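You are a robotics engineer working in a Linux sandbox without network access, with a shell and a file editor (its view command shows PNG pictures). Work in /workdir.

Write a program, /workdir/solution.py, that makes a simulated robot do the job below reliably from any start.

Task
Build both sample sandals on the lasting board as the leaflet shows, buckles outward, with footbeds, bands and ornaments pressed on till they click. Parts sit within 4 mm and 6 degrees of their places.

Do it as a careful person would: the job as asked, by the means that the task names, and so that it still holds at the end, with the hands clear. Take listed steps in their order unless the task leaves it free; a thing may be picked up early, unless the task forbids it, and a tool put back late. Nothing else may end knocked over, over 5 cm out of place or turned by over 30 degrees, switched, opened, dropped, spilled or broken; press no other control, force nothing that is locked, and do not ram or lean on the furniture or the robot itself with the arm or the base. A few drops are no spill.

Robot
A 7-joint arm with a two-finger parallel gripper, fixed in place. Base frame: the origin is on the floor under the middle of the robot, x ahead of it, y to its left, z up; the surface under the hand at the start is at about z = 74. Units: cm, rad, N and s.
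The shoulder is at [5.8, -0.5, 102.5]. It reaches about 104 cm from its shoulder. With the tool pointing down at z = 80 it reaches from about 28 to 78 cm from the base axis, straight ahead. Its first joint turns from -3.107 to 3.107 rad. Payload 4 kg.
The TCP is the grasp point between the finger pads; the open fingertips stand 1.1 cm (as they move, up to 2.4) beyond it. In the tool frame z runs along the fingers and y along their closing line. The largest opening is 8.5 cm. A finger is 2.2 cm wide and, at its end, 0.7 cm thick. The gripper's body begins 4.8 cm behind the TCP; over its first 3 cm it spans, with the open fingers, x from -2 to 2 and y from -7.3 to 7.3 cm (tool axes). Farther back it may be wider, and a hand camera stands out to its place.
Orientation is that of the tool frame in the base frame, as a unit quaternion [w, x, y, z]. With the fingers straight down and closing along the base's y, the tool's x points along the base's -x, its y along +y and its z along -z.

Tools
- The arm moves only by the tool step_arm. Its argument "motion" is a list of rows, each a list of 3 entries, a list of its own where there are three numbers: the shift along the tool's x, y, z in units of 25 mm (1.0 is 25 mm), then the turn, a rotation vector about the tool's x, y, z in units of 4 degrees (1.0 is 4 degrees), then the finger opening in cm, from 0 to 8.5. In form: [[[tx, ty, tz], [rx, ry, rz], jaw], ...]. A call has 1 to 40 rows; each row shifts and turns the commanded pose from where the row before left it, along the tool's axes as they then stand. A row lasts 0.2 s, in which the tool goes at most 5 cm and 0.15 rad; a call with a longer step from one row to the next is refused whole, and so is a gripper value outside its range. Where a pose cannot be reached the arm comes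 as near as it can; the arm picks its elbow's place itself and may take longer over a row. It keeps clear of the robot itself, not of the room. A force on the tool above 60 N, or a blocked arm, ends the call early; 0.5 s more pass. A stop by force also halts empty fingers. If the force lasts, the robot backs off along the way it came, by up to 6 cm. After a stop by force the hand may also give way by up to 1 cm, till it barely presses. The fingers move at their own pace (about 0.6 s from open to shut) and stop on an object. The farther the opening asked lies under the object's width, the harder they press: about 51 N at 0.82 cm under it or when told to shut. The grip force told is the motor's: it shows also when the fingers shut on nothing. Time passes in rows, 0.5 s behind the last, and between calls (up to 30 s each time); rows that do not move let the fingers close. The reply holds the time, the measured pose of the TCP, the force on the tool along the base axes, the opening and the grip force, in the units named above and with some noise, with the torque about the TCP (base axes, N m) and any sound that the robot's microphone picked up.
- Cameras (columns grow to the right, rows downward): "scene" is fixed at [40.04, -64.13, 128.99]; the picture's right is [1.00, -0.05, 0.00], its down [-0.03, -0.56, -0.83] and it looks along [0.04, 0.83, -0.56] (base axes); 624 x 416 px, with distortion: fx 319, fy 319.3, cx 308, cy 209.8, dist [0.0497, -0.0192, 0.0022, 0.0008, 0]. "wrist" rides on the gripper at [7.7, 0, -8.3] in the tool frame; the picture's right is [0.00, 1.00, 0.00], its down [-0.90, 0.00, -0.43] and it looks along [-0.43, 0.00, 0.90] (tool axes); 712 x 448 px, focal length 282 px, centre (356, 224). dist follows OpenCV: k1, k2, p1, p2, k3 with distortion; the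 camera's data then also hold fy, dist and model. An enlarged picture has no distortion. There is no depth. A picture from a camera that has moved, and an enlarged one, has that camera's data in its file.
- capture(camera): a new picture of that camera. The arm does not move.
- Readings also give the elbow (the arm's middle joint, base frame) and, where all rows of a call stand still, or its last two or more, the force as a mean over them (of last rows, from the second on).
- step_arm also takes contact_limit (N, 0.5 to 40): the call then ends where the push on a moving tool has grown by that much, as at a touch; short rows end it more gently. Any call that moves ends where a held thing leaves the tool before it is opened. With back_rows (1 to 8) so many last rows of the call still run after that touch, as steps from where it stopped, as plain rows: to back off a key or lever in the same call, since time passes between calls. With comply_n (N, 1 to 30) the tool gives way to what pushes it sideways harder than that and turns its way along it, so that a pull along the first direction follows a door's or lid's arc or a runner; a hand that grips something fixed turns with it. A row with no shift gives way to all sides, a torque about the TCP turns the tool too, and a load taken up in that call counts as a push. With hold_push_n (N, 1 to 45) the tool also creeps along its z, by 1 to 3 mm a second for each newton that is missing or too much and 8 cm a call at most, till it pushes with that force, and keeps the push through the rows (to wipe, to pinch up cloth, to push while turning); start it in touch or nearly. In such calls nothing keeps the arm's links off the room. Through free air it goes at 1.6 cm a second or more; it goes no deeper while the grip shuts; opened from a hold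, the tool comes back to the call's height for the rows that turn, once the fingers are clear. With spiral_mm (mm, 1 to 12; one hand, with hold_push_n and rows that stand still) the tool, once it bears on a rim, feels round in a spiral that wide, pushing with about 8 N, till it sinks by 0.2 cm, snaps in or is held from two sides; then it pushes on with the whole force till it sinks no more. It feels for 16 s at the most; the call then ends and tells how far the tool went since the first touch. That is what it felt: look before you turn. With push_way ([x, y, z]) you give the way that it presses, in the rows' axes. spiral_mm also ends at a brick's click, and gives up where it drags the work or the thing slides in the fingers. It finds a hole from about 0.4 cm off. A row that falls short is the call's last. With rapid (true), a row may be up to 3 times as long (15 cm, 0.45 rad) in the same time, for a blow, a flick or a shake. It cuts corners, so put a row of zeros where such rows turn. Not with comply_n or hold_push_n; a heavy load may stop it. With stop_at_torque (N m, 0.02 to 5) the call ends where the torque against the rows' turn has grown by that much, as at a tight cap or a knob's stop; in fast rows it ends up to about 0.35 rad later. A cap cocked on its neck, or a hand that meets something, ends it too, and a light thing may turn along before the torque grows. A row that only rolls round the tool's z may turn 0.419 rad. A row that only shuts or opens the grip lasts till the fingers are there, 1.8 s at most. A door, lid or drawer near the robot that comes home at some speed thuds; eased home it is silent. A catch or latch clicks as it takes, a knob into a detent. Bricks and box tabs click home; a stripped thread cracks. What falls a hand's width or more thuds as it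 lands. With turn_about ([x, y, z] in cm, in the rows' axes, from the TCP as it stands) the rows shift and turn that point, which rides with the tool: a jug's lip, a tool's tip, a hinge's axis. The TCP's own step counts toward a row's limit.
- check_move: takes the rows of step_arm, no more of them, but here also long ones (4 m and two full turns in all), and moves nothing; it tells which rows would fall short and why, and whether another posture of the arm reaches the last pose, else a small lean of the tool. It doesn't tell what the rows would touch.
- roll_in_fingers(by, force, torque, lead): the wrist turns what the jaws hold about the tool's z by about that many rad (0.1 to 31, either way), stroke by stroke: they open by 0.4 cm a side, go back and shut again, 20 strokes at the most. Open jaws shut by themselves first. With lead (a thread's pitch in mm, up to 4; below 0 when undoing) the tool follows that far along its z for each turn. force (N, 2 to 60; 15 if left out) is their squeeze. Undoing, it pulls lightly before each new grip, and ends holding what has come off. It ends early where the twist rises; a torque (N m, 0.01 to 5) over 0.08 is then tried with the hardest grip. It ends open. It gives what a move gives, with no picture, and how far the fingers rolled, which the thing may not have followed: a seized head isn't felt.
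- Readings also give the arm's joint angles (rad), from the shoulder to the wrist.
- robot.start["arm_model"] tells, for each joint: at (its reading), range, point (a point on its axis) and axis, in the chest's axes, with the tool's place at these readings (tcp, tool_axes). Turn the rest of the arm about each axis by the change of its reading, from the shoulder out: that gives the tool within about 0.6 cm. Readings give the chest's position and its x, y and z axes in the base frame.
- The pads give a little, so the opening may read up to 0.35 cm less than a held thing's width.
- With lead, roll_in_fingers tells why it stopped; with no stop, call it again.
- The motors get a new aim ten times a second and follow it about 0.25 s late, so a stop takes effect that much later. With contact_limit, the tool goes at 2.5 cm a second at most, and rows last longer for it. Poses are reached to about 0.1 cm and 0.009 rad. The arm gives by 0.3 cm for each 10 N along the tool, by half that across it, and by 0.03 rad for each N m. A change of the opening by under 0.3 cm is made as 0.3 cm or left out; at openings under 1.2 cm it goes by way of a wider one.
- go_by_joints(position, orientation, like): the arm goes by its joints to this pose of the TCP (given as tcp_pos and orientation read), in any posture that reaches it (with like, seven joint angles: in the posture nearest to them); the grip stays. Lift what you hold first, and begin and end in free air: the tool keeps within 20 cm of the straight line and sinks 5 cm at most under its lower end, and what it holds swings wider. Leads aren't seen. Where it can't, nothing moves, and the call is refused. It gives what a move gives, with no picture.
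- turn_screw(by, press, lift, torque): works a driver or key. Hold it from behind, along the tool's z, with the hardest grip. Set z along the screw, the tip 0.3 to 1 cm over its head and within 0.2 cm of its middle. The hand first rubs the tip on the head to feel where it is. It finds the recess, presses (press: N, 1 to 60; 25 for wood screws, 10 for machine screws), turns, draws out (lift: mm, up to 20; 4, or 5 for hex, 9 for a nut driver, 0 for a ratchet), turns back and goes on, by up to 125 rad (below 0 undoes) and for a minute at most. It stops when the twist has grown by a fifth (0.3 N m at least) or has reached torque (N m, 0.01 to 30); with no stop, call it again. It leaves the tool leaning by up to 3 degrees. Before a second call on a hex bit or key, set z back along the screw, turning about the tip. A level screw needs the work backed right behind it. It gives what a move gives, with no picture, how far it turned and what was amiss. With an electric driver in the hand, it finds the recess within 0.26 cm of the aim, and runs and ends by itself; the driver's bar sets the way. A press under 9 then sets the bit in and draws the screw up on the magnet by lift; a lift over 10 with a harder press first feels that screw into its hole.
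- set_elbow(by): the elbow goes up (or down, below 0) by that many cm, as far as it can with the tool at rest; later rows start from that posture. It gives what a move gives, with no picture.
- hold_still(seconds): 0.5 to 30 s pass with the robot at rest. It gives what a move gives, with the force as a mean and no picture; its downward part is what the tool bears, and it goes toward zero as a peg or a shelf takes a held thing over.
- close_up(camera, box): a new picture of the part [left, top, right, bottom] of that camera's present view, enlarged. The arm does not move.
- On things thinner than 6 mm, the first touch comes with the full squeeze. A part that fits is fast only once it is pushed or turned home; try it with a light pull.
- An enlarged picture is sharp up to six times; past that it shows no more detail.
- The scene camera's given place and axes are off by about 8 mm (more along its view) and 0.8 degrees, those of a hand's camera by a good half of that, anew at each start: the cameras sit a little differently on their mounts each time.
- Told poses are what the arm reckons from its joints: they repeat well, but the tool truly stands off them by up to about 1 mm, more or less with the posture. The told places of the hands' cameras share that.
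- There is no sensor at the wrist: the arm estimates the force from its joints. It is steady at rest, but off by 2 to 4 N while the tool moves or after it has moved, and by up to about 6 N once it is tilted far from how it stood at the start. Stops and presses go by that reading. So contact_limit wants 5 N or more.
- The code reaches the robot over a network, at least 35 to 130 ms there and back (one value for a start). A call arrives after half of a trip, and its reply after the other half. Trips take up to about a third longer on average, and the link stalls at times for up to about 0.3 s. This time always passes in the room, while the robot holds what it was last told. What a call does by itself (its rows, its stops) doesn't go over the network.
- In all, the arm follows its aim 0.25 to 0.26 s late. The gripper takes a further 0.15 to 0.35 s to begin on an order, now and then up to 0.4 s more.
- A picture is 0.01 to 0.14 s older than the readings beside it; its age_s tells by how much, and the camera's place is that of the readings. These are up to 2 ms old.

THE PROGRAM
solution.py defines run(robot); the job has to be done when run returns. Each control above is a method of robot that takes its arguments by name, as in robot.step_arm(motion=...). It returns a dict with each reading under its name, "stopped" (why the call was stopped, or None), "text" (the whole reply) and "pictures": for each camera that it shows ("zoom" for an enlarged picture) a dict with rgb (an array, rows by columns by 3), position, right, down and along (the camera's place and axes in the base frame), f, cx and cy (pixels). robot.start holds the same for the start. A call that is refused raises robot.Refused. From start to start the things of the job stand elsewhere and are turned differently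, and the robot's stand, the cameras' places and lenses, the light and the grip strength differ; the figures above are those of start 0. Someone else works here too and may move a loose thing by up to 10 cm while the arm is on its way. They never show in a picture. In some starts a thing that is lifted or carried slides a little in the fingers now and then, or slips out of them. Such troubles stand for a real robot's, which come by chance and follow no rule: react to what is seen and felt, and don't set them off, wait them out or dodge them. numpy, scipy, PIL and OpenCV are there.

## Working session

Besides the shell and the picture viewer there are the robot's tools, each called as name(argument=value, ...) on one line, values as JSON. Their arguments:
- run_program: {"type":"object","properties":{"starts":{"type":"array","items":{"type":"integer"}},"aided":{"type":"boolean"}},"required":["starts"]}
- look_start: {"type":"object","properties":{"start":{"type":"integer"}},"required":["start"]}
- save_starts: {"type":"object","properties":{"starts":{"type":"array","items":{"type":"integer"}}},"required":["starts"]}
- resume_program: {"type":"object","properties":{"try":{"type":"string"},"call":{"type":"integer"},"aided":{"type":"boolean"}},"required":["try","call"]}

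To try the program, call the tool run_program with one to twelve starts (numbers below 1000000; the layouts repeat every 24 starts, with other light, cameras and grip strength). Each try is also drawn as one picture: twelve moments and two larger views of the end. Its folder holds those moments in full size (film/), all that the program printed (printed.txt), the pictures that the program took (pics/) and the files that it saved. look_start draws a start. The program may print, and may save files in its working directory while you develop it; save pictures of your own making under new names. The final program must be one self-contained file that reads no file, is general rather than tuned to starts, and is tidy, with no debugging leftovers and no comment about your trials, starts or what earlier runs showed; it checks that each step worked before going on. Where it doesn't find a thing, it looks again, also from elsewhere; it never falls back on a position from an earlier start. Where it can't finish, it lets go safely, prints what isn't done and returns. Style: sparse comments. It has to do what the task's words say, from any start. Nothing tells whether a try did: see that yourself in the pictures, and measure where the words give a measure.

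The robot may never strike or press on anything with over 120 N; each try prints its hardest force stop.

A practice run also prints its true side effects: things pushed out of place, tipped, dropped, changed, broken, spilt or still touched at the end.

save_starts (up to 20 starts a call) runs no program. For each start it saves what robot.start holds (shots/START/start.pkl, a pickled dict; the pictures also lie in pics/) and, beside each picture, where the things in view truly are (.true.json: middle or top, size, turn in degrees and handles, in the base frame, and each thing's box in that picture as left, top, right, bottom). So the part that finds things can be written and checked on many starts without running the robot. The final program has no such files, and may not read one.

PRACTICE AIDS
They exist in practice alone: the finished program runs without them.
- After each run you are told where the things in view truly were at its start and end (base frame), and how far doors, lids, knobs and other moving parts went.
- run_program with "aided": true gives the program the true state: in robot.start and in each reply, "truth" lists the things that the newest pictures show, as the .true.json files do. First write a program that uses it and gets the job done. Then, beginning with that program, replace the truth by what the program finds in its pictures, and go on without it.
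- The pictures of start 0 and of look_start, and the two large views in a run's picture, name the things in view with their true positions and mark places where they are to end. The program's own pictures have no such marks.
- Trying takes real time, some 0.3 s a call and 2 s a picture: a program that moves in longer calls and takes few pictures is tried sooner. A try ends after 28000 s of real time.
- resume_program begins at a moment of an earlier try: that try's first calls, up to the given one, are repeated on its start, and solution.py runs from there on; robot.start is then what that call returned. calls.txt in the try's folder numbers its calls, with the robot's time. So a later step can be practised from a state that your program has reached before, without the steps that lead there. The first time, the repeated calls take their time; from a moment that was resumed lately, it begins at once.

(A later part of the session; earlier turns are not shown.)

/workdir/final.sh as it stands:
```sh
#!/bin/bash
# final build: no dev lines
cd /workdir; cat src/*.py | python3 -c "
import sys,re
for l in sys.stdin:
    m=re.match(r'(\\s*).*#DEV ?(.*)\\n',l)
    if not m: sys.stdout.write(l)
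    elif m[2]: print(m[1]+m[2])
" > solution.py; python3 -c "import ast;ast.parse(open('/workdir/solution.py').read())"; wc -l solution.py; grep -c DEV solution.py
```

```bash
cd /workdir; cat src/d_parts.py src/e_arm.py
```

```text
# ---------------------------------------------------------------- the parts
# Board and soles: x towards the heel, y towards the right sandal. Bands: x along the sole, z from the feet up.

SOLE = np.array([
    (-10.99, -0.52), (-10.74, -1.41), (-10.49, -2), (-10.26, -2.36), (-9.98, -2.7), (-9.45, -3.1),
    (-8.51, -3.51), (-7.76, -3.69), (-4.51, -3.69), (-3.71, -3.6), (-1.95, -3.26), (-0.04, -2.76),
    (0.96, -2.61), (4.92, -2.62), (7.18, -2.8), (7.78, -2.79), (8.43, -2.69), (9.03, -2.54), (9.53, -2.37),
    (9.92, -2.14), (10.21, -1.89), (10.62, -1.36), (10.87, -0.72), (11, -0.18), (10.98, 0.22), (10.81, 0.86),
    (10.61, 1.37), (10.32, 1.76), (9.98, 2.07), (9.54, 2.34), (8.49, 2.68), (7.69, 2.81), (3.38, 2.92),
    (1.42, 3.05), (0.06, 3.21), (-0.98, 3.41), (-2.18, 3.58), (-3.94, 3.75), (-4.68, 3.78), (-5.62, 3.73),
    (-6.17, 3.65), (-7.67, 3.33), (-8.52, 3.01), (-9.51, 2.44), (-9.82, 2.22), (-10.2, 1.85), (-10.65, 1.21),
    (-10.97, 0.37)])
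LEFT, RIGHT = -1, 1
BOARD_TOP, RECESS, SANDAL_Y = 2.0, 0.3, 5.2
THICKNESS = {'outsole': 0.7, 'midsole': 1.0, 'footbed': 1.0}
PEGS, PEG_TOP = (-5.0, 7.8), 2.2
SLOT_DEPTH, WALL, STUD = 0.6, 0.3, 0.55
# Place on the right footbed (x, y), half width, height and breadth.
BANDS = {'toe band': (-6.62, -0.18, 2.89, 3.3, 2.0),
         'buckle band': (-2.78, 0.18, 2.735, 4.29, 2.0),
         'instep band': (1.2, 0.2, 2.2, 5.29, 2.2)}
ORNAMENTS = {'concho': 'instep band', 'flower': 'toe band'}
LEAFLET_WIDTH, LEAFLET_SIDE = 42.0, np.array([(0, 0), (-15.5, 26.5), (-16.5, 26.5), (-19.3, 0)])
OVERTURNED = pose(turn(X, np.pi), Z)
ARCH_AXES = pose(np.array([[0, 0, 1], [1, 0, 0], [0, 1, 0]]))


def leaflet_shape():
    shape = Shape()
    run, rise = LEAFLET_SIDE[1]
    length = np.hypot(run, rise)
    shape.add_prism(rectangle(length, LEAFLET_WIDTH, -length / 2), -0.3, 0, 0.7, pose(turn(Y, np.arctan2(rise, -run))))
    return shape


def last_shape():
    shape = Shape()
    layers = (0, (0.98, 0.85), 1.2), (0.4, (0.92, 0.72), 2.6), (3.8, (0.61, 0.48), 4.3), (6.5, (0.35, 0.3), 6.6)
    for middle, scale, top in layers:
        shape.add_prism(sided(SOLE[::2] * scale + [middle, 0], LEFT), 0, top, 2.0)
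    return shape


def recesses():
    return [sided(grown(SOLE, 0.17) + [0, SANDAL_Y], side) for side in (LEFT, RIGHT)]


def board_shape():
    shape = Shape()
    shape.add_prism(rounded(24.8, 20.84, 1.0), 0, BOARD_TOP, 0.5)
    for outline in recesses():
        shape.add_mark(outline, BOARD_TOP, 0.5)
    return shape


def sole_shape(kind, side):
    shape = Shape()
    shape.add_prism(sided(SOLE, side), 0, THICKNESS[kind] - 0.08, 0.35)
    if kind == 'outsole':
        for x in PEGS:
            shape.add_prism(circle(0.35, x, count=12), THICKNESS[kind], PEG_TOP, 0.25, mark=True)
    if kind == 'midsole':
        for x in PEGS:
            shape.add_mark(circle(0.455, x), THICKNESS[kind] - 0.12, 0.2)
    if kind == 'footbed':
        for x, y, half, _, breadth in BANDS.values():
            for leg in (-half, half):
                shape.add_mark(rectangle(breadth + 0.17, 0.47, x, side * y + leg), THICKNESS[kind] - 0.03, 0.2)
    return shape


def arch_of(kind):
    """Points (y, z) along the middle of a band's wall, and the way it runs at each."""
    _, _, half, height, _ = BANDS[kind]
    angle = np.linspace(0, np.pi, 41)
    radius = (np.abs(np.cos(angle)) ** 2.8 + np.sin(angle) ** 2.8) ** (-1 / 2.8)
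    arch = np.c_[half * radius * np.cos(angle), SLOT_DEPTH + (height - SLOT_DEPTH) * radius * np.sin(angle)]
    arch = np.vstack([(half, 0), arch, (-half, 0)])
    return arch, unit(np.gradient(arch, axis=0))


def band_shape(kind):
    _, _, _, height, breadth = BANDS[kind]
    arch, along = arch_of(kind)
    out = np.c_[along[:, 1], -along[:, 0]] * WALL / 2
    shape = Shape()
    shape.add_prism(np.vstack([arch + out, (arch - out)[::-1]]), -breadth / 2, breadth / 2, 0.2, ARCH_AXES)
    if kind == 'buckle band':
        frame = pose(turn(X, np.radians(-54)), (0, 2.355, 3.645))
        shape.add_prism(rounded(2.0, 2.0, 0.25), -0.13, 0.13, 0.2, frame, mark=True)
    else:
        shape.add_prism(circle(0.225, count=12), 0, STUD - 0.05, 0.15, shift(z=height + WALL / 2), mark=True)
    return shape


def ornament_shape(kind):
    shape = Shape()
    if kind == 'concho':
        shape.add_prism(circle(1.2), 0, 0.65, 0.12)
        shape.add_mark(circle(0.92), 0.7, 0.2)
    else:
        angle = np.arange(96) * 2 * np.pi / 96
        shape.add_prism(circle(1.0, count=96) * (1.058 + 0.294 * np.abs(np.cos(4 * angle)))[:, None], 0, 0.7, 0.12)
        shape.add_mark(circle(0.5), 0.82, 0.12)
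    shape.add_mark(circle(0.29), 0, 0.1, -Z)
    return shape


def lying(kind, up):
    """A band on one of its rims, with its middle over the origin."""
    _, _, _, height, breadth = BANDS[kind]
    return shift(z=breadth / 2) @ pose(turn(Y, -up * np.pi / 2)) @ shift(z=-height / 2)


def finger_grasps(x, z, lean, yaw, y, width):
    """Tool poses in a part's frame, with the camera on either side.

    The fingers close along y, their tips are centred on (x, z), and the hand leans from z towards x.
    """
    for flip in (0, np.pi):
        R = turn(Z, yaw) @ turn(Y, lean) @ pointing_down(flip)
        yield pose(R, np.array([x, y, z]) - fingertip(width - 0.2) * R[:, 2]), width


def pinch_point(lean):
    """Where the middle of the fingertips lies from their lowest corner, when that bears near a given spot."""
    return -np.clip(2 * lean, -0.7, 0.7) * np.cos(lean), 1.1 * abs(np.sin(lean))


def sole_grasps(kind, side):
    points = resample(sided(SOLE, side), 0.1)[0]
    for x, lean in itertools.product((2.6, 4.6, -5.4, 7.4), np.radians(range(-56, 57, 7))):
        near = points[np.abs(points[:, 0] - x) < 0.8]
        lines = [np.polyfit(near[near[:, 1] * s > 0, 0] - x, near[near[:, 1] * s > 0, 1], 1) for s in (-1, 1)]
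        slope, y = np.mean(lines, 0)
        dx, dz = pinch_point(lean)
        for grasp, width in finger_grasps(x + dx, 0.14 + dz, lean, slope, y, lines[1][1] - lines[0][1]):
            # The soft outsole droops and turns when it is held far from its middle.
            yield grasp, width, (0.3 if kind == 'outsole' else 0.08) * abs(x - 1) + lean ** 2


def band_grasps(kind):
    _, _, half, _, breadth = BANDS[kind]
    for lean in np.radians(range(-178, 179, 4)):
        if abs(lean) > 1.1 and round(np.degrees(lean)) % 12 not in (2, 10):
            continue
        dx, dz = pinch_point(lean)
        z = SLOT_DEPTH + 0.25 + dz if abs(lean) < 1.1 else 1.45
        short = np.sign(lean) * (0.16 - breadth / 2 + 1.1 * abs(np.cos(lean)))
        for x in [dx] * int(abs(lean) < 0.9) + [short] * int(abs(lean) > 0.45):
            for grasp, width in finger_grasps(x, z, lean, 0, 0, 2 * half + WALL):
                yield grasp, width, 0.4 * abs(x - dx) * (abs(lean) < 1.1)


def wall_grasps(kind):
    """Pinches of the wall of a band that lies on its rim; they serve only to fetch it from an awkward place."""
    arch, along = arch_of(kind)
    angles = np.radians((93, 120, 150, 180, 210, 240, 267))
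    spots = [np.argmax(along @ (np.cos(angle), np.sin(angle))) for angle in angles]
    for k, up, lean in itertools.product(spots, (1, -1), np.radians((0, 36, -36, 45, -45, 54, -54))):
        way, curved = np.r_[0, along[k]], k in spots[1:-1]
        rim = pose(np.column_stack([way, np.cross(up * X, way), up * X]), np.r_[up * BANDS[kind][4] / 2, arch[k]])
        for grasp, width in finger_grasps(-lean, pinch_point(lean)[1] - 1.0, lean, 0, 0.2 * up * curved, WALL + 0.6):
            yield rim @ grasp, width, 1.5 + 0.3 * curved


def ornament_grasps(kind):
    # A flower is held by one petal on each side, or by two.
    holds = [(2.7, 0), (2.55, 0.3)] * 8 if kind == 'flower' else [(2.4, 0)] * 24
    for (k, (width, cost)), lean in itertools.product(enumerate(holds), np.radians(range(0, 57, 7))):
        dx, dz = pinch_point(lean)
        # When it stands on its edge, the fingers have to keep short of the far side.
        short = 0.16 + 1.1 * np.cos(lean) - width / 2
        for x, face in itertools.product([dx] + [short] * int(lean > 0.7 and short > dx), (np.eye(4), OVERTURNED)):
            for grasp, _ in finger_grasps(x, 0.14 + dz, lean, 0, 0, width):
                yield face @ planar(0, 0, 2 * np.pi * k / len(holds), 0) @ grasp, width, cost + lean ** 2 + x - dx


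class Part:
    """A part of one sandal: its shape, how it rests and is held, where it is, and where it belongs on its base."""

    def __init__(self, kind, side, base):
        self.kind, self.side, self.base = kind, side, base
        self.name = f"{'left' if side == LEFT else 'right'} {kind}"
        self.pose, self.done, self.clicked, self.upset = None, False, False, False
        self.picks = self.presses = self.shoves = self.vain_searches = 0
        self.clicks = kind not in ('outsole', 'midsole')
        self.rests, turns = [np.eye(4)], 1
        if kind in THICKNESS:
            self.shape, grasps = sole_shape(kind, side), sole_grasps(kind, side)
            self.seat = shift(z=THICKNESS[base.kind]) if base else shift(0, side * SANDAL_Y, BOARD_TOP - RECESS)
            self.depth = PEG_TOP - sum(THICKNESS[below.kind] for below in self.bases()) if base else RECESS
            self.top = np.array([1.4, 0, THICKNESS[kind]])
        elif kind in BANDS:
            self.shape, grasps = band_shape(kind), [*band_grasps(kind), *wall_grasps(kind)]
            x, y, _, height, _ = BANDS[kind]
            self.seat = planar(x, side * y, np.pi * (side == LEFT), THICKNESS['footbed'] - SLOT_DEPTH)
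            self.depth, self.top = SLOT_DEPTH, (height + WALL / 2) * Z
            turns = 1 if kind == 'buckle band' else 2
            self.rests += [lying(kind, 1), lying(kind, -1)][:3 - turns]
        else:
            self.shape, grasps = ornament_shape(kind), ornament_grasps(kind)
            self.seat, self.depth, self.top = shift(*base.top), STUD, Z
            turns = 8 if kind == 'flower' else 24
            self.rests += [self.set_down(turn(Y, -np.pi / 2) @ turn(Z, np.pi / 8 * (kind == 'flower')))]
        self.symmetries = pose(turn(Z, np.arange(turns) * 2 * np.pi / turns))
        self.grasps, self.widths, self.costs = map(np.array, zip(*grasps))
        self.twins = KDTree(self.grasps.reshape(-1, 16)).query(
            (self.symmetries[:, None] @ self.grasps).reshape(turns, -1, 16))[1]
        self.points = np.vstack([self.top, *(ring for hull in self.shape.hulls for ring in hull)])
        self.size = np.ptp(self.points, axis=0).max()

    def set_down(self, R):
        """The pose with the axes R in which it stands on the origin."""
        points = self.shape.points @ R.T
        return pose(R, -np.r_[points[:, :2].mean(0), points[:, 2].min()])

    def lies_flat(self, T):
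        return T[2, 2] > 0.99 or self.kind in BANDS and abs(T[2, 0]) > 0.99

    def bases(self):
        return [self.base, *self.base.bases()] if self.base else []


def make_parts():
    """All parts, in the order in which the leaflet puts them on."""
    parts = {}
    order = [('outsole', None), ('midsole', 'outsole'), ('footbed', 'midsole'), ('instep band', 'footbed'),
             ('buckle band', 'footbed'), ('toe band', 'footbed'), *ORNAMENTS.items()]
    for (kind, base), side in itertools.product(order, (LEFT, RIGHT)):
        parts[kind, side] = Part(kind, side, parts.get((base, side)))
    return list(parts.values())


# ---------------------------------------------------------------- the arm

SHOULDER = np.array([6.0, 0.0, 102.48])
UPPER, FORE, HAND = 42.08, 31.44, 30.95
HALF_TURN = np.diag([-1.0, -1.0, 1.0])
OPEN = 8.5
GIVE = np.array([0.02, 0.02, 0.06])  # cm for each N


def pointing_down(yaw, pitch=0.0):
    """Tool axes with the camera's side towards yaw and the fingers leaning that way by pitch."""
    return turn(Z, yaw) @ np.diag([1.0, -1.0, -1.0]) @ turn(Y, pitch)


def joints_for(T):
    """Joint angles with the elbow up, and how far they keep from their limits (below 0: out of reach)."""
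    R = T[..., :3, :3]
    d = T[..., :3, 3] - HAND * R[..., 2] - SHOULDER
    q1 = np.arctan2(d[..., 1], d[..., 0])
    q4 = np.arccos(np.clip(((d ** 2).sum(-1) - UPPER ** 2 - FORE ** 2) / (2 * UPPER * FORE), -1, 1))
    q2 = (np.arctan2(np.hypot(d[..., 0], d[..., 1]), d[..., 2])
          - np.arctan2(FORE * np.sin(q4), UPPER + FORE * np.cos(q4)))
    M = np.swapaxes(turn(Z, q1) @ turn(Y, q2 + q4), -1, -2) @ R @ HALF_TURN
    sign = np.where(np.abs(np.arctan2(M[..., 1, 2], M[..., 0, 2])) < 2.3, 1, -1)
    q5 = -np.arctan2(sign * M[..., 1, 2], sign * M[..., 0, 2])
    q6 = sign * np.arccos(np.clip(M[..., 2, 2], -1, 1))
    q7 = -np.arctan2(sign * M[..., 2, 1], -sign * M[..., 2, 0])
    slack = np.min([q4 - 0.3, 2.4 - q4, 1.95 - np.abs(q6), np.abs(q6) - 0.12, 2.85 - np.abs(q7), 2.8 - np.abs(q1)], 0)
    return np.stack([q1, q2, 0 * q1, q4, q5, q6, q7], -1), slack


def links(q):
    """Elbow, wrist and tool pose at the joint angles q."""
    R = turn(Z, q[..., 0]) @ turn(Y, q[..., 1])
    elbow = SHOULDER + UPPER * R[..., 2]
    R = R @ turn(Z, -q[..., 2]) @ turn(Y, q[..., 3])
    wrist = elbow + FORE * R[..., 2]
    R = R @ turn(Z, -q[..., 4]) @ turn(Y, q[..., 5]) @ turn(Z, -q[..., 6]) @ HALF_TURN
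    return elbow, wrist, pose(R, wrist + HAND * R[..., 2])


def tool_pose(reply):
    return pose(Rotation.from_quat(np.roll(reply['orientation'], -1)).as_matrix(), reply['tcp_pos'])


class Arm:
    """The robot's controls, with the latest readings and the pose last asked for."""

    def __init__(self, robot):
        self.robot, self.jaw, self.clicks, self.unloaded = robot, OPEN, 0, np.zeros(3)
        self.note(robot.start, tool_pose(robot.start))

    def note(self, reply, aim):
        self.tool, self.joints = tool_pose(reply), np.array(reply['joint angles'])
        self.force, self.gap = np.array(reply['contact_force']), reply['finger_gap']
        self.stopped, self.squeezing = reply['stopped'], reply['finger_force'] > 5
        self.aim = self.tool if self.stopped else aim
        self.clicks += reply['text'].partition('heard:')[2].count('snap')
        return self.stopped

    def glide(self, target=None, jaw=None, step=2.0, rest=0, **options):
        """Goes straight to target in rows of at most step; returns why it stopped early, if it did."""
        target = self.aim if target is None else target
        self.jaw = self.jaw if jaw is None else jaw
        whole = untwist(inv(self.aim) @ target)
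        count = int(np.clip(np.ceil(max(np.linalg.norm(whole[:3]) / step, np.linalg.norm(whole[3:]) / 0.08)),
                            1, 40 - rest))
        poses = [twist(whole * k / count) for k in range(count + 1)]
        moves = [untwist(inv(a) @ b) for a, b in zip(poses, poses[1:])] + [np.zeros(6)] * rest
        rows = [[(v[:3] / 2.5).tolist(), (np.degrees(v[3:]) / 4).tolist(), float(self.jaw)] for v in moves]
        start = self.aim
        if self.note(self.robot.step_arm(motion=rows, **options), target) and 'as far along' in self.stopped:
            done = apply(inv(start), self.tool[:3, 3]) @ whole[:3] / (whole[:3] @ whole[:3] + 1e-6)
            self.aim = start @ twist(whole * np.clip(done, 0, 1))
        return self.stopped

    def grip(self, jaw):
        return self.glide(jaw=float(np.clip(jaw, 0, OPEN)), rest=2)

    def move(self, target, **options):
        if self.glide(target, **options):
            raise Trouble(f'the arm {self.stopped}')

    def lift_off(self, height):
        """Draws up the empty fingers; after a press the robot may stop once, taking them for loaded."""
        target = shift(z=height) @ self.aim
        if self.glide(target):
            self.move(target)

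    def touch(self, target, step=0.15):
        """Goes slowly towards target until something is felt; the force is noisy, so a touch must repeat."""
        self.unloaded, last = self.force, None
        for _ in range(4):
            if self.glide(target, step=step, contact_limit=6) and 'as was asked' not in self.stopped:
                raise Trouble(f'the arm {self.stopped}')
            repeated = last is not None and apart(self.tool, last)[0] < 0.2
            if not self.stopped or repeated or apart(self.tool, target)[0] < 0.45:
                return
            last = self.tool

    def press(self, limit, floor):
        """Pushes down, harder while nothing gives, until it clicks, reaches floor or slides off; then eases off."""
        clicks, level, first, force = self.clicks, self.aim[:3, :3], self.tool, min(12, limit)
        for _ in range(14):
            height, missing = self.tool[2, 3], force * Z - (self.force - self.unloaded)
            if (height < floor or self.clicks > clicks or (force == limit and missing[2] < 2)
                    or np.linalg.norm((self.tool - first)[:2, 3]) > 0.35):
                break
            if self.glide(pose(first[:3, :3] @ self.tool[:3, :3].T @ self.aim[:3, :3],
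                               self.aim[:3, 3] - np.clip(missing * GIVE, -0.7, 0.7)), step=0.25, rest=1):
                break
            if height - self.tool[2, 3] < 0.15:
                force = min(force + 7, limit)
        self.glide(pose(level, self.tool[:3, 3]), step=1.0)

    def feel_round(self, force):
        """Feels round in a small spiral for the hole under the held part."""
        reply = self.robot.step_arm(motion=[[[0, 0, 0], [0, 0, 0], float(self.jaw)]] * 2, hold_push_n=force,
                                    spiral_mm=3, push_way=(-self.tool[2, :3]).tolist())
        self.note(reply, self.aim + pose(p=reply['tcp_pos']) - pose(p=self.tool[:3, 3]))

    def swing(self, joints, halvings=3):
        """Goes by the joints; a move that the robot refuses is made in shorter pieces."""
        target = links(joints)[2]
        orientation = np.roll(Rotation.from_matrix(target[:3, :3]).as_quat(), 1)
        try:
            reply = self.robot.go_by_joints(position=target[:3, 3].tolist(), orientation=orientation.tolist(),
                                            like=joints.tolist())
        except self.robot.Refused:
            if not halvings:
                return self.glide(target)
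            return self.swing((self.joints + joints) / 2, halvings - 1) or self.swing(joints, halvings - 1)
        return self.note(reply, target)
```

```bash
cd /workdir; cat src/f_room.py src/j_plan.py
```

```text
# ---------------------------------------------------------------- keeping clear

CELL, EXTENT = 0.2, 125.0
MAST = np.array([-5.0, 16.0])


def box_points(box, step):
    middle, half = box[:3], box[3:]
    points = grid(*(np.linspace(-1, 1, int(np.ceil(2 * h / step)) + 1) for h in half))
    return middle + points[(np.abs(points) == 1).sum(1) >= 2] * half


@functools.lru_cache(None)
def hand_points(gap):
    """Points over the hand in the tool frame, and how far each keeps above things."""
    boxes = hand_boxes(gap)
    fingers = np.vstack([box_points(box, 0.75) for box in boxes[[2, 3, 5, 6]]])
    housings = np.array([[8.3, 0, -9.7, 1.7, 1.3, 1.8], [-2.8, 0, -11, 2.8, 1.9, 2.5], [3.9, 0, -15.8, 3.9, 4.7, 1.8]])
    body = [box_points(box, 1.6) for box in [*boxes[[0, 1, 4, 7]], *housings]]
    body = np.vstack(body + [np.c_[circle(4.0, count=12), np.full(12, z)] for z in (-10, -14, -18)])
    return np.vstack([fingers, body]), np.r_[np.full(len(fingers), 0.03), np.full(len(body), 0.5)]


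def cells(points):
    return np.clip(((points[..., :2] + EXTENT) / CELL).astype(np.int32), 0, int(2 * EXTENT / CELL) - 1)


class Room:
    """What stands about: heights over the table, the leaflet, the scene camera and the robot's mast."""

    def __init__(self, camera, leaflet=None, level=TABLE):
        self.camera, self.leaflet = camera, leaflet
        self.heights = np.full((int(2 * EXTENT / CELL),) * 2, level, np.float32)

    def add(self, shape, T, margin=0.25):
        for low, high in shape.hulls:
            low, high = apply(T, low), apply(T, high)
            upright = abs(unit(high[0] - low[0])[2]) > 0.99
            self.fill(low[:, :2] if upright else hull_of(np.vstack([low, high])), max(*low[:, 2], *high[:, 2]), margin)

    def fill(self, outline, top, margin):
        corners = (outline + EXTENT) / CELL - 0.5
        low = np.maximum(corners.min(0) - margin / CELL - 1, 0).astype(int)
        high = (corners.max(0) + margin / CELL + 3).astype(int)
        patch = self.heights[low[1]:high[1], low[0]:high[0]]
        patch[swollen(drawn([corners - low], patch.shape), margin / CELL) & (patch < top)] = top

    def height(self, points):
        at = cells(points)
        return self.heights[at[..., 1], at[..., 0]]

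    def to_leaflet(self, points):
        """Distance from the leaflet, or a little less."""
        if self.leaflet is None:
            return np.full(points.shape[:-1], 99.0)
        q = apply(inv(self.leaflet), points)
        along = unit(np.diff(LEAFLET_SIDE, axis=0))
        out = np.c_[along[:, 1], -along[:, 0]]
        across = (q[..., ::2] @ out.T - (LEAFLET_SIDE[:-1] * out).sum(1)).max(-1)
        return np.hypot(np.maximum(across, 0), np.maximum(np.abs(q[..., 1]) - LEAFLET_WIDTH / 2, 0))

    def to_tall_things(self, points):
        return np.min([self.to_leaflet(points), np.linalg.norm(points - self.camera, axis=-1) - 4,
                       np.linalg.norm(points[..., :2] - MAST, axis=-1) - 4], 0)

    def arm_clearance(self, joints):
        elbow, wrist, tool = links(joints)
        palm = tool[..., :3, 3] - 12 * tool[..., :3, 2]
        clearance = np.inf
        for a, b, radius in ((SHOULDER + 0 * elbow, elbow, 4.7), (elbow, wrist, 4.6), (wrist, palm, 4.2)):
            axis = a[..., None, :] + np.linspace(0, 1, 18)[:, None] * (b - a)[..., None, :]
            clearance = np.minimum(clearance, self.to_tall_things(axis).min(-1) - radius)
        return np.minimum(clearance, (axis[..., 2] - self.height(axis)).min(-1) - 8)

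    def hand_clearance(self, tools, gap, load=None):
        """Height to spare over things, and distance from the leaflet and the camera."""
        points, keep = hand_points(round(gap, 1))
        if load is not None:
            points, keep = np.vstack([points, load]), np.r_[keep, np.zeros(len(load))]
        over, beside = np.zeros((2, len(tools)))
        for k in range(0, len(tools), 500):
            world = points @ np.swapaxes(tools[k:k + 500, :3, :3], 1, 2) + tools[k:k + 500, None, :3, 3]
            over[k:k + 500] = (world[..., 2] - self.height(world) - keep).min(1)
            beside[k:k + 500] = self.to_tall_things(world).min(1)
        return over, beside

    def allows(self, tools, gap, load=None, over=0.0, beside=1.0):
        """Which of the tool poses the arm reaches without touching anything."""
        joints, slack = joints_for(tools)
        good = slack > 0
        if good.any():
            good[good] = self.arm_clearance(joints[good]) > beside
        if good.any():
            above, away = self.hand_clearance(tools[good], gap, load)
            good[good] = (above > over) & (away > beside)
        return good

    def passable(self, start, goal, gap, load):
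        """Whether the joints can go evenly from start to goal with room to spare."""
        count = int(np.abs(goal - start).max() / 0.04 + np.abs(goal - start)[:4].max() / 0.015) + 3
        joints = np.linspace(start, goal, count)
        tools = links(joints)[2]
        moved = np.abs(joints - start).max(1), np.abs(joints - goal).max(1)
        ease = np.clip(np.minimum(*moved) / 0.15, 0, 1)
        for free, wanted in zip((self.arm_clearance(joints), *self.hand_clearance(tools, gap, load)), (1.8, 1.5, 1.8)):
            ends = np.where(moved[0] < moved[1], free[0], free[-1]) - 0.15
            if (free < np.minimum(ends, wanted) * (1 - ease) + wanted * ease).any():
                return False
        return True

    def route(self, start, goal, gap, load=None, trail=()):
        """Postures to pass through on the way to goal; trail holds those by which the arm has come."""
        def above(joints):
            tool = links(joints)[2]
            inward = unit((SHOULDER - tool[:3, 3]) * [1, 1, 0])
            for up, back in [(5, 0), (5, 4), (11, 0), (11, 8), (20, 0), (20, 12), (34, 5), (34, 18)]:
                raised, slack = joints_for(shift(*(up * Z + back * inward)) @ tool)
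                if slack > -0.1:
                    yield raised
            for lift in (0.12, 0.3, 0.55):
                yield joints - lift * np.eye(7)[1]

        stops = [start, goal, *above(start), *above(goal), *trail]
        for stop in stops[2:]:
            stops += [np.r_[stop[:6], end[6]] for end in (start, goal) if abs(end[6] - stop[6]) > 0.5]
        places = links(np.array(stops))[2][:, :3, 3]
        costs = (12 + np.linalg.norm(places[:, None] - places, axis=2)
                 + 4 * np.abs(np.array(stops)[:, None] - stops).max(2))
        checked = set()
        while True:
            before = dijkstra(costs, indices=0, return_predecessors=True)[1]
            if before[1] < 0:
                raise Trouble('there is no free way for the arm')
            path = [1]
            while path[0] != 0:
                path.insert(0, before[path[0]])
            for leg in zip(path, path[1:]):
                if leg not in checked and not self.passable(stops[leg[0]], stops[leg[1]], gap, load):
                    costs[leg] = np.inf
                    break
                checked.add(leg)
            else:
                return [hop for a, b in zip(path, path[1:]) for hop in hops(stops[a], stops[b])]


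def hops(start, goal):
    """Splits a move of the joints into pieces in which the tool keeps near a straight line."""
    places = links(np.linspace(start, goal, 11))[2][:, :3, 3]
    bulge = np.linalg.norm(places - np.linspace(places[0], places[-1], 11), axis=1).max()
    if bulge < 9 and places[:, 2].min() > places[[0, -1], 2].min() - 2.5:
        return [goal]
    middle = (start + goal) / 2
    return hops(start, middle) + hops(middle, goal)


# ---------------------------------------------------------------- choosing grasps

RISE = 6.5
REGRASP_COST = 2.0
PRESS_GAP = 0.8
THIN = 1.0


def opening(width):
    return min(OPEN, round(width + 1.4, 1))


def corner_heights(tools, widths):
    """How high the lowest corner of the gripping fingers is."""
    across, aside, along, height = np.moveaxis(tools[..., 2, :], -1, 0)
    return height + fingertip(widths - 0.2) * along - 1.1 * np.abs(across) - widths / 2 * np.abs(aside)


def reach_costs(part, places, lean_cost=1.0):
    """The cost of each grasp of the part at each place, as far as the arm and the surface under the part go."""
    tools = places[:, None] @ part.grasps
    floor = (places[:, 2, :3] @ part.points.T).min(1) + places[:, 2, 3]
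    fine = ((tools[..., 2, 2] < -0.47) & (np.abs(tools[..., 2, 1]) < 0.5)
            & (corner_heights(tools, part.widths) > floor[:, None] + 0.1)
            & (tools[..., 2, :] @ [10, 0, -7.9, 1] > TABLE + 0.6)
            & ((part.widths > THIN) | (np.abs(places[:, 2, :1]) > 0.9)))
    costs = np.full(fine.shape, np.inf)
    if fine.any():
        (low, slack), (high, more) = joints_for(tools[fine]), joints_for(shift(z=RISE) @ tools[fine])
        slack = np.where(np.abs(high - low).max(1) < 0.7, np.minimum(slack, more), -1)
        costs[fine] = np.where(slack > 0, 4 * np.maximum(0.25 - slack, 0), np.inf)
    return costs + part.costs + lean_cost * np.arccos(np.clip(-tools[..., 2, 2], -1, 1)) ** 2


def free_costs(room, part, place, lean_cost=1.0):
    """The cost of each grasp of the part at one place, infinite where the arm or the hand would touch something."""
    costs = reach_costs(part, place[None], lean_cost)[0]
    for width in np.unique(part.widths):
        some = np.isfinite(costs) & (part.widths == width)
        if some.any():
            tools = place @ part.grasps[some]
            snug = np.where(room.allows(tools, opening(width) + 0.8 * (opening(width) < 7.7)), 0, 0.3)
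            costs[some] += np.where(room.allows(tools, opening(width)), snug, np.inf)
    return costs


def elbow_room(room, edge):
    """For each cell of the table, how far away the nearest thing is."""
    taken = (room.heights > TABLE + 0.1) | (drawn([(edge + EXTENT) / CELL], room.heights.shape) == 0)
    foot = apply(room.leaflet, grid((1.5, LEAFLET_SIDE[-1, 0]), (-LEAFLET_WIDTH / 2, LEAFLET_WIDTH / 2), (0,)))
    taken |= drawn([(hull_of(foot) + EXTENT) / CELL], taken.shape) > 0
    return cv2.distanceTransform((~taken).astype(np.uint8), cv2.DIST_L2, 3) * CELL


def spare_places(room, part, edge):
    """Poses in which the part could be put down on the table for another grasp, and what each costs."""
    clear = elbow_room(room, edge)
    spots = grid(np.arange(-90, 90, 2.0), np.arange(-90, 90, 2.0), (0,))
    radius = np.linalg.norm(spots[:, :2] - SHOULDER[:2], axis=1)
    keep = (radius > 36) & (radius < 84) & (clear[tuple(cells(spots).T[::-1])] > 2.5)
    spots, radius = spots[keep], radius[keep]
    places, costs = [], []
    as_it_is = [part.set_down(part.pose[:3, :3])] * (part.kind not in THICKNESS and not part.lies_flat(part.pose))
    for rest, yaw in itertools.product(part.rests + as_it_is, np.radians(range(0, 360, 15))):
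        turned = planar(0, 0, yaw) @ rest
        at = cells(spots[:, None] + apply(turned, part.points[::2]))
        margin = clear[at[..., 1], at[..., 0]].min(1)
        cost = (np.exp(-margin / 2) + np.abs(radius - 56) / 60
                + np.linalg.norm(spots[:, :2] - part.pose[:2, 3], axis=1) / 150)
        cost[margin < 1.2] = np.inf
        for _ in range(10):
            if not np.isfinite(cost).any():
                break
            best = cost.argmin()
            places.append(shift(*spots[best]) @ turned)
            costs.append(cost[best])
            cost[np.linalg.norm(spots - spots[best], axis=1) < 8] = np.inf
    return np.array(places).reshape(-1, 4, 4), np.array(costs)


def plan_transfer(room, part, here, final, edge):
    """The first move on the cheapest way to the part's seat: a grasp, and where to put it down (None: on its seat).

    here and final are the costs of the grasps where the part lies and on its seat. With no way, the grasp is None.
    """
    if (here + final).min() < REGRASP_COST + final.min() + 0.7:
        return (here + final).argmin(), None
    if not np.isfinite(here).any() or not np.isfinite(final).any():
        return None, None
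    places, extra = spare_places(room, part, edge)
    there, checked = reach_costs(part, places)[:, part.twins].min(1), np.zeros(len(places), bool)
    for _ in range(400):
        holding, resting = [final], []
        for _ in range(3 * (len(places) > 0)):
            resting.append((there + holding[-1]).min(1) + extra + REGRASP_COST)
            holding.append((there + resting[-1][:, None]).min(0))
        totals = here + np.array(holding)
        stops, first = np.unravel_index(totals.argmin(), totals.shape)
        if np.isinf(totals.min()):
            break
        way, grasp = [], first
        for left in range(stops - 1, -1, -1):
            way.append((there[:, grasp] + resting[left]).argmin())
            grasp = (there[way[-1]] + holding[left]).argmin()
        if not way:
            return first, None
        if checked[way].all():
            turned = free_costs(room, part, places[way[0]])[part.twins[:, first]].argmin()
            return first, places[way[0]] @ part.symmetries[turned]
        for k in way:
            there[k], checked[k] = free_costs(room, part, places[k])[part.twins].min(0), True
    return None, None


def fingertip_poses(point, yaws):
    """Tool poses, upright ones first, that set the nearly shut fingertips on a point of a level surface."""
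    lean, yaw = grid(np.radians(sorted(range(-42, 61, 3), key=abs)), yaws).T
    R = pointing_down(yaw, lean)
    tools = pose(R, point + 1.1 * np.sign(lean)[:, None] * R[..., 0] - fingertip(PRESS_GAP) * R[..., 2])
    return tools[joints_for(tools)[1] > 0]


def first_allowed(room, tools, gap, moves, load=None):
    """The first of the tool poses from which each of the moves leads to a free pose."""
    for some in np.array_split(tools, len(tools) // 40 + 1):
        for move in moves:
            some = some[room.allows(shift(*move) @ some, gap, load)]
        if len(some):
            return some[0]
    return None


def dragged(part, spot, way):
    """The poses through which the part goes when a spot of it is dragged by way; it trails behind that spot."""
    middle = apply(part.pose, part.shape.points.mean(0))
    lever = np.linalg.norm((middle - spot)[:2])
    angle = (heading(spot - middle) - heading(way) + np.pi) % (2 * np.pi) - np.pi
    share = np.linspace(0, 1, 9)[1:]
    turned = (2 * np.arctan(np.tan(angle / 2) * np.exp(-share * np.linalg.norm(way) / lever)) - angle) * (lever > 2.5)
    return pose(turn(Z, turned), spot + share[:, None] * way) @ shift(*-spot) @ part.pose


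def plan_drag(room, part, final, edge, worst):
    """A tool pose on top of the part and a shift that drags it to where its grasp costs less than worst."""
    clear, alone = elbow_room(room, edge), Room(room.camera)
    alone.add(part.shape, part.pose)
    spots = apply(part.pose, grid((-7.2, 0, 4.5) if part.kind in THICKNESS else (0,), (0,), part.top[2:]))

    def margin(places):
        at = cells(part.points[::2] @ np.swapaxes(places[:, :3, :3], 1, 2) + places[:, None, :3, 3])
        return clear[at[..., 1], at[..., 0]].min(1)

    options, now = [], margin(part.pose[None])[0]
    for spot, yaw, length in itertools.product(spots, np.radians(range(0, 360, 20)), (5, 9, 14)):
        way = length * turn(Z, yaw) @ X
        places = dragged(part, spot, way)
        if margin(places).min() >= min(now - 0.2, 0.8) and margin(places)[-1] > 1.2:
            cost = (reach_costs(part, places[-1:])[0] + final).min()
            options.append((cost + length / 20 + np.exp(-margin(places)[-1] / 1.5), spot, way, places[-1]))
    for cost, spot, way, place in sorted(options, key=lambda option: option[0]):
        if cost < worst:
            tools = fingertip_poses(spot, heading(spot - SHOULDER) + np.radians(range(-90, 270, 30)))
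            tools = tools[alone.hand_clearance(shift(z=0.2) @ tools, PRESS_GAP)[0] > 0]
            tool = first_allowed(room, tools, PRESS_GAP, [0 * Z, RISE * Z, way / 2, way, way + 3 * Z])
            if tool is not None and (free_costs(room, part, place) + final).min() < worst:
                return tool, way
    return None


def plan_shove(room, part):
    """A tool pose beside the part and a shift that topples it or pushes it into the open."""
    points = apply(part.pose, part.shape.points)
    top = points[points[:, 2] > points[:, 2].max() - 0.5]
    alone = Room(room.camera)
    alone.add(part.shape, part.pose)
    ways = turn(Z, np.radians(range(0, 360, 15))) @ X
    paths = points + np.arange(1, 7)[:, None, None] * ways[:, None, None]
    blocked = ((room.height(paths) > paths[..., 2] + 0.3) | (room.to_leaflet(paths) < 1)).mean((1, 2))
    radius = np.linalg.norm((points.mean(0) + 4 * ways - SHOULDER)[:, :2], axis=1)
    face_down = ways @ part.pose[:3, 2] * (part.kind not in BANDS)
    costs = (6 * blocked + np.ptp(points @ ways.T, axis=0) / part.size + np.abs(radius - 56) / 15 + face_down
             + np.random.default_rng(part.shoves).uniform(0, 0.4 * part.shoves, len(ways)))
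    for way, run_up in itertools.product(ways[np.argsort(costs)], (2.0, 3.0, 4.5)):
        first = top[(top @ way).argmin()]
        spot = (first + top.mean(0)) / 2
        spot = np.r_[(spot - way * (run_up + (spot - first) @ way))[:2], top[:, 2].max() - 0.6]
        tools = fingertip_poses(spot, heading(way) + np.radians(range(0, 360, 45)))
        tools = tools[alone.hand_clearance(tools, PRESS_GAP)[0] > 0]
        way = way * (run_up + 2.5)
        tool = first_allowed(room, tools, PRESS_GAP, [0 * Z, way, way / 2, RISE * Z, way + RISE * Z])
        if tool is not None:
            return tool, way
    raise Trouble('it can neither be gripped nor pushed')
```

```bash
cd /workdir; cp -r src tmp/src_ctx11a
```

```text
(no output)
```

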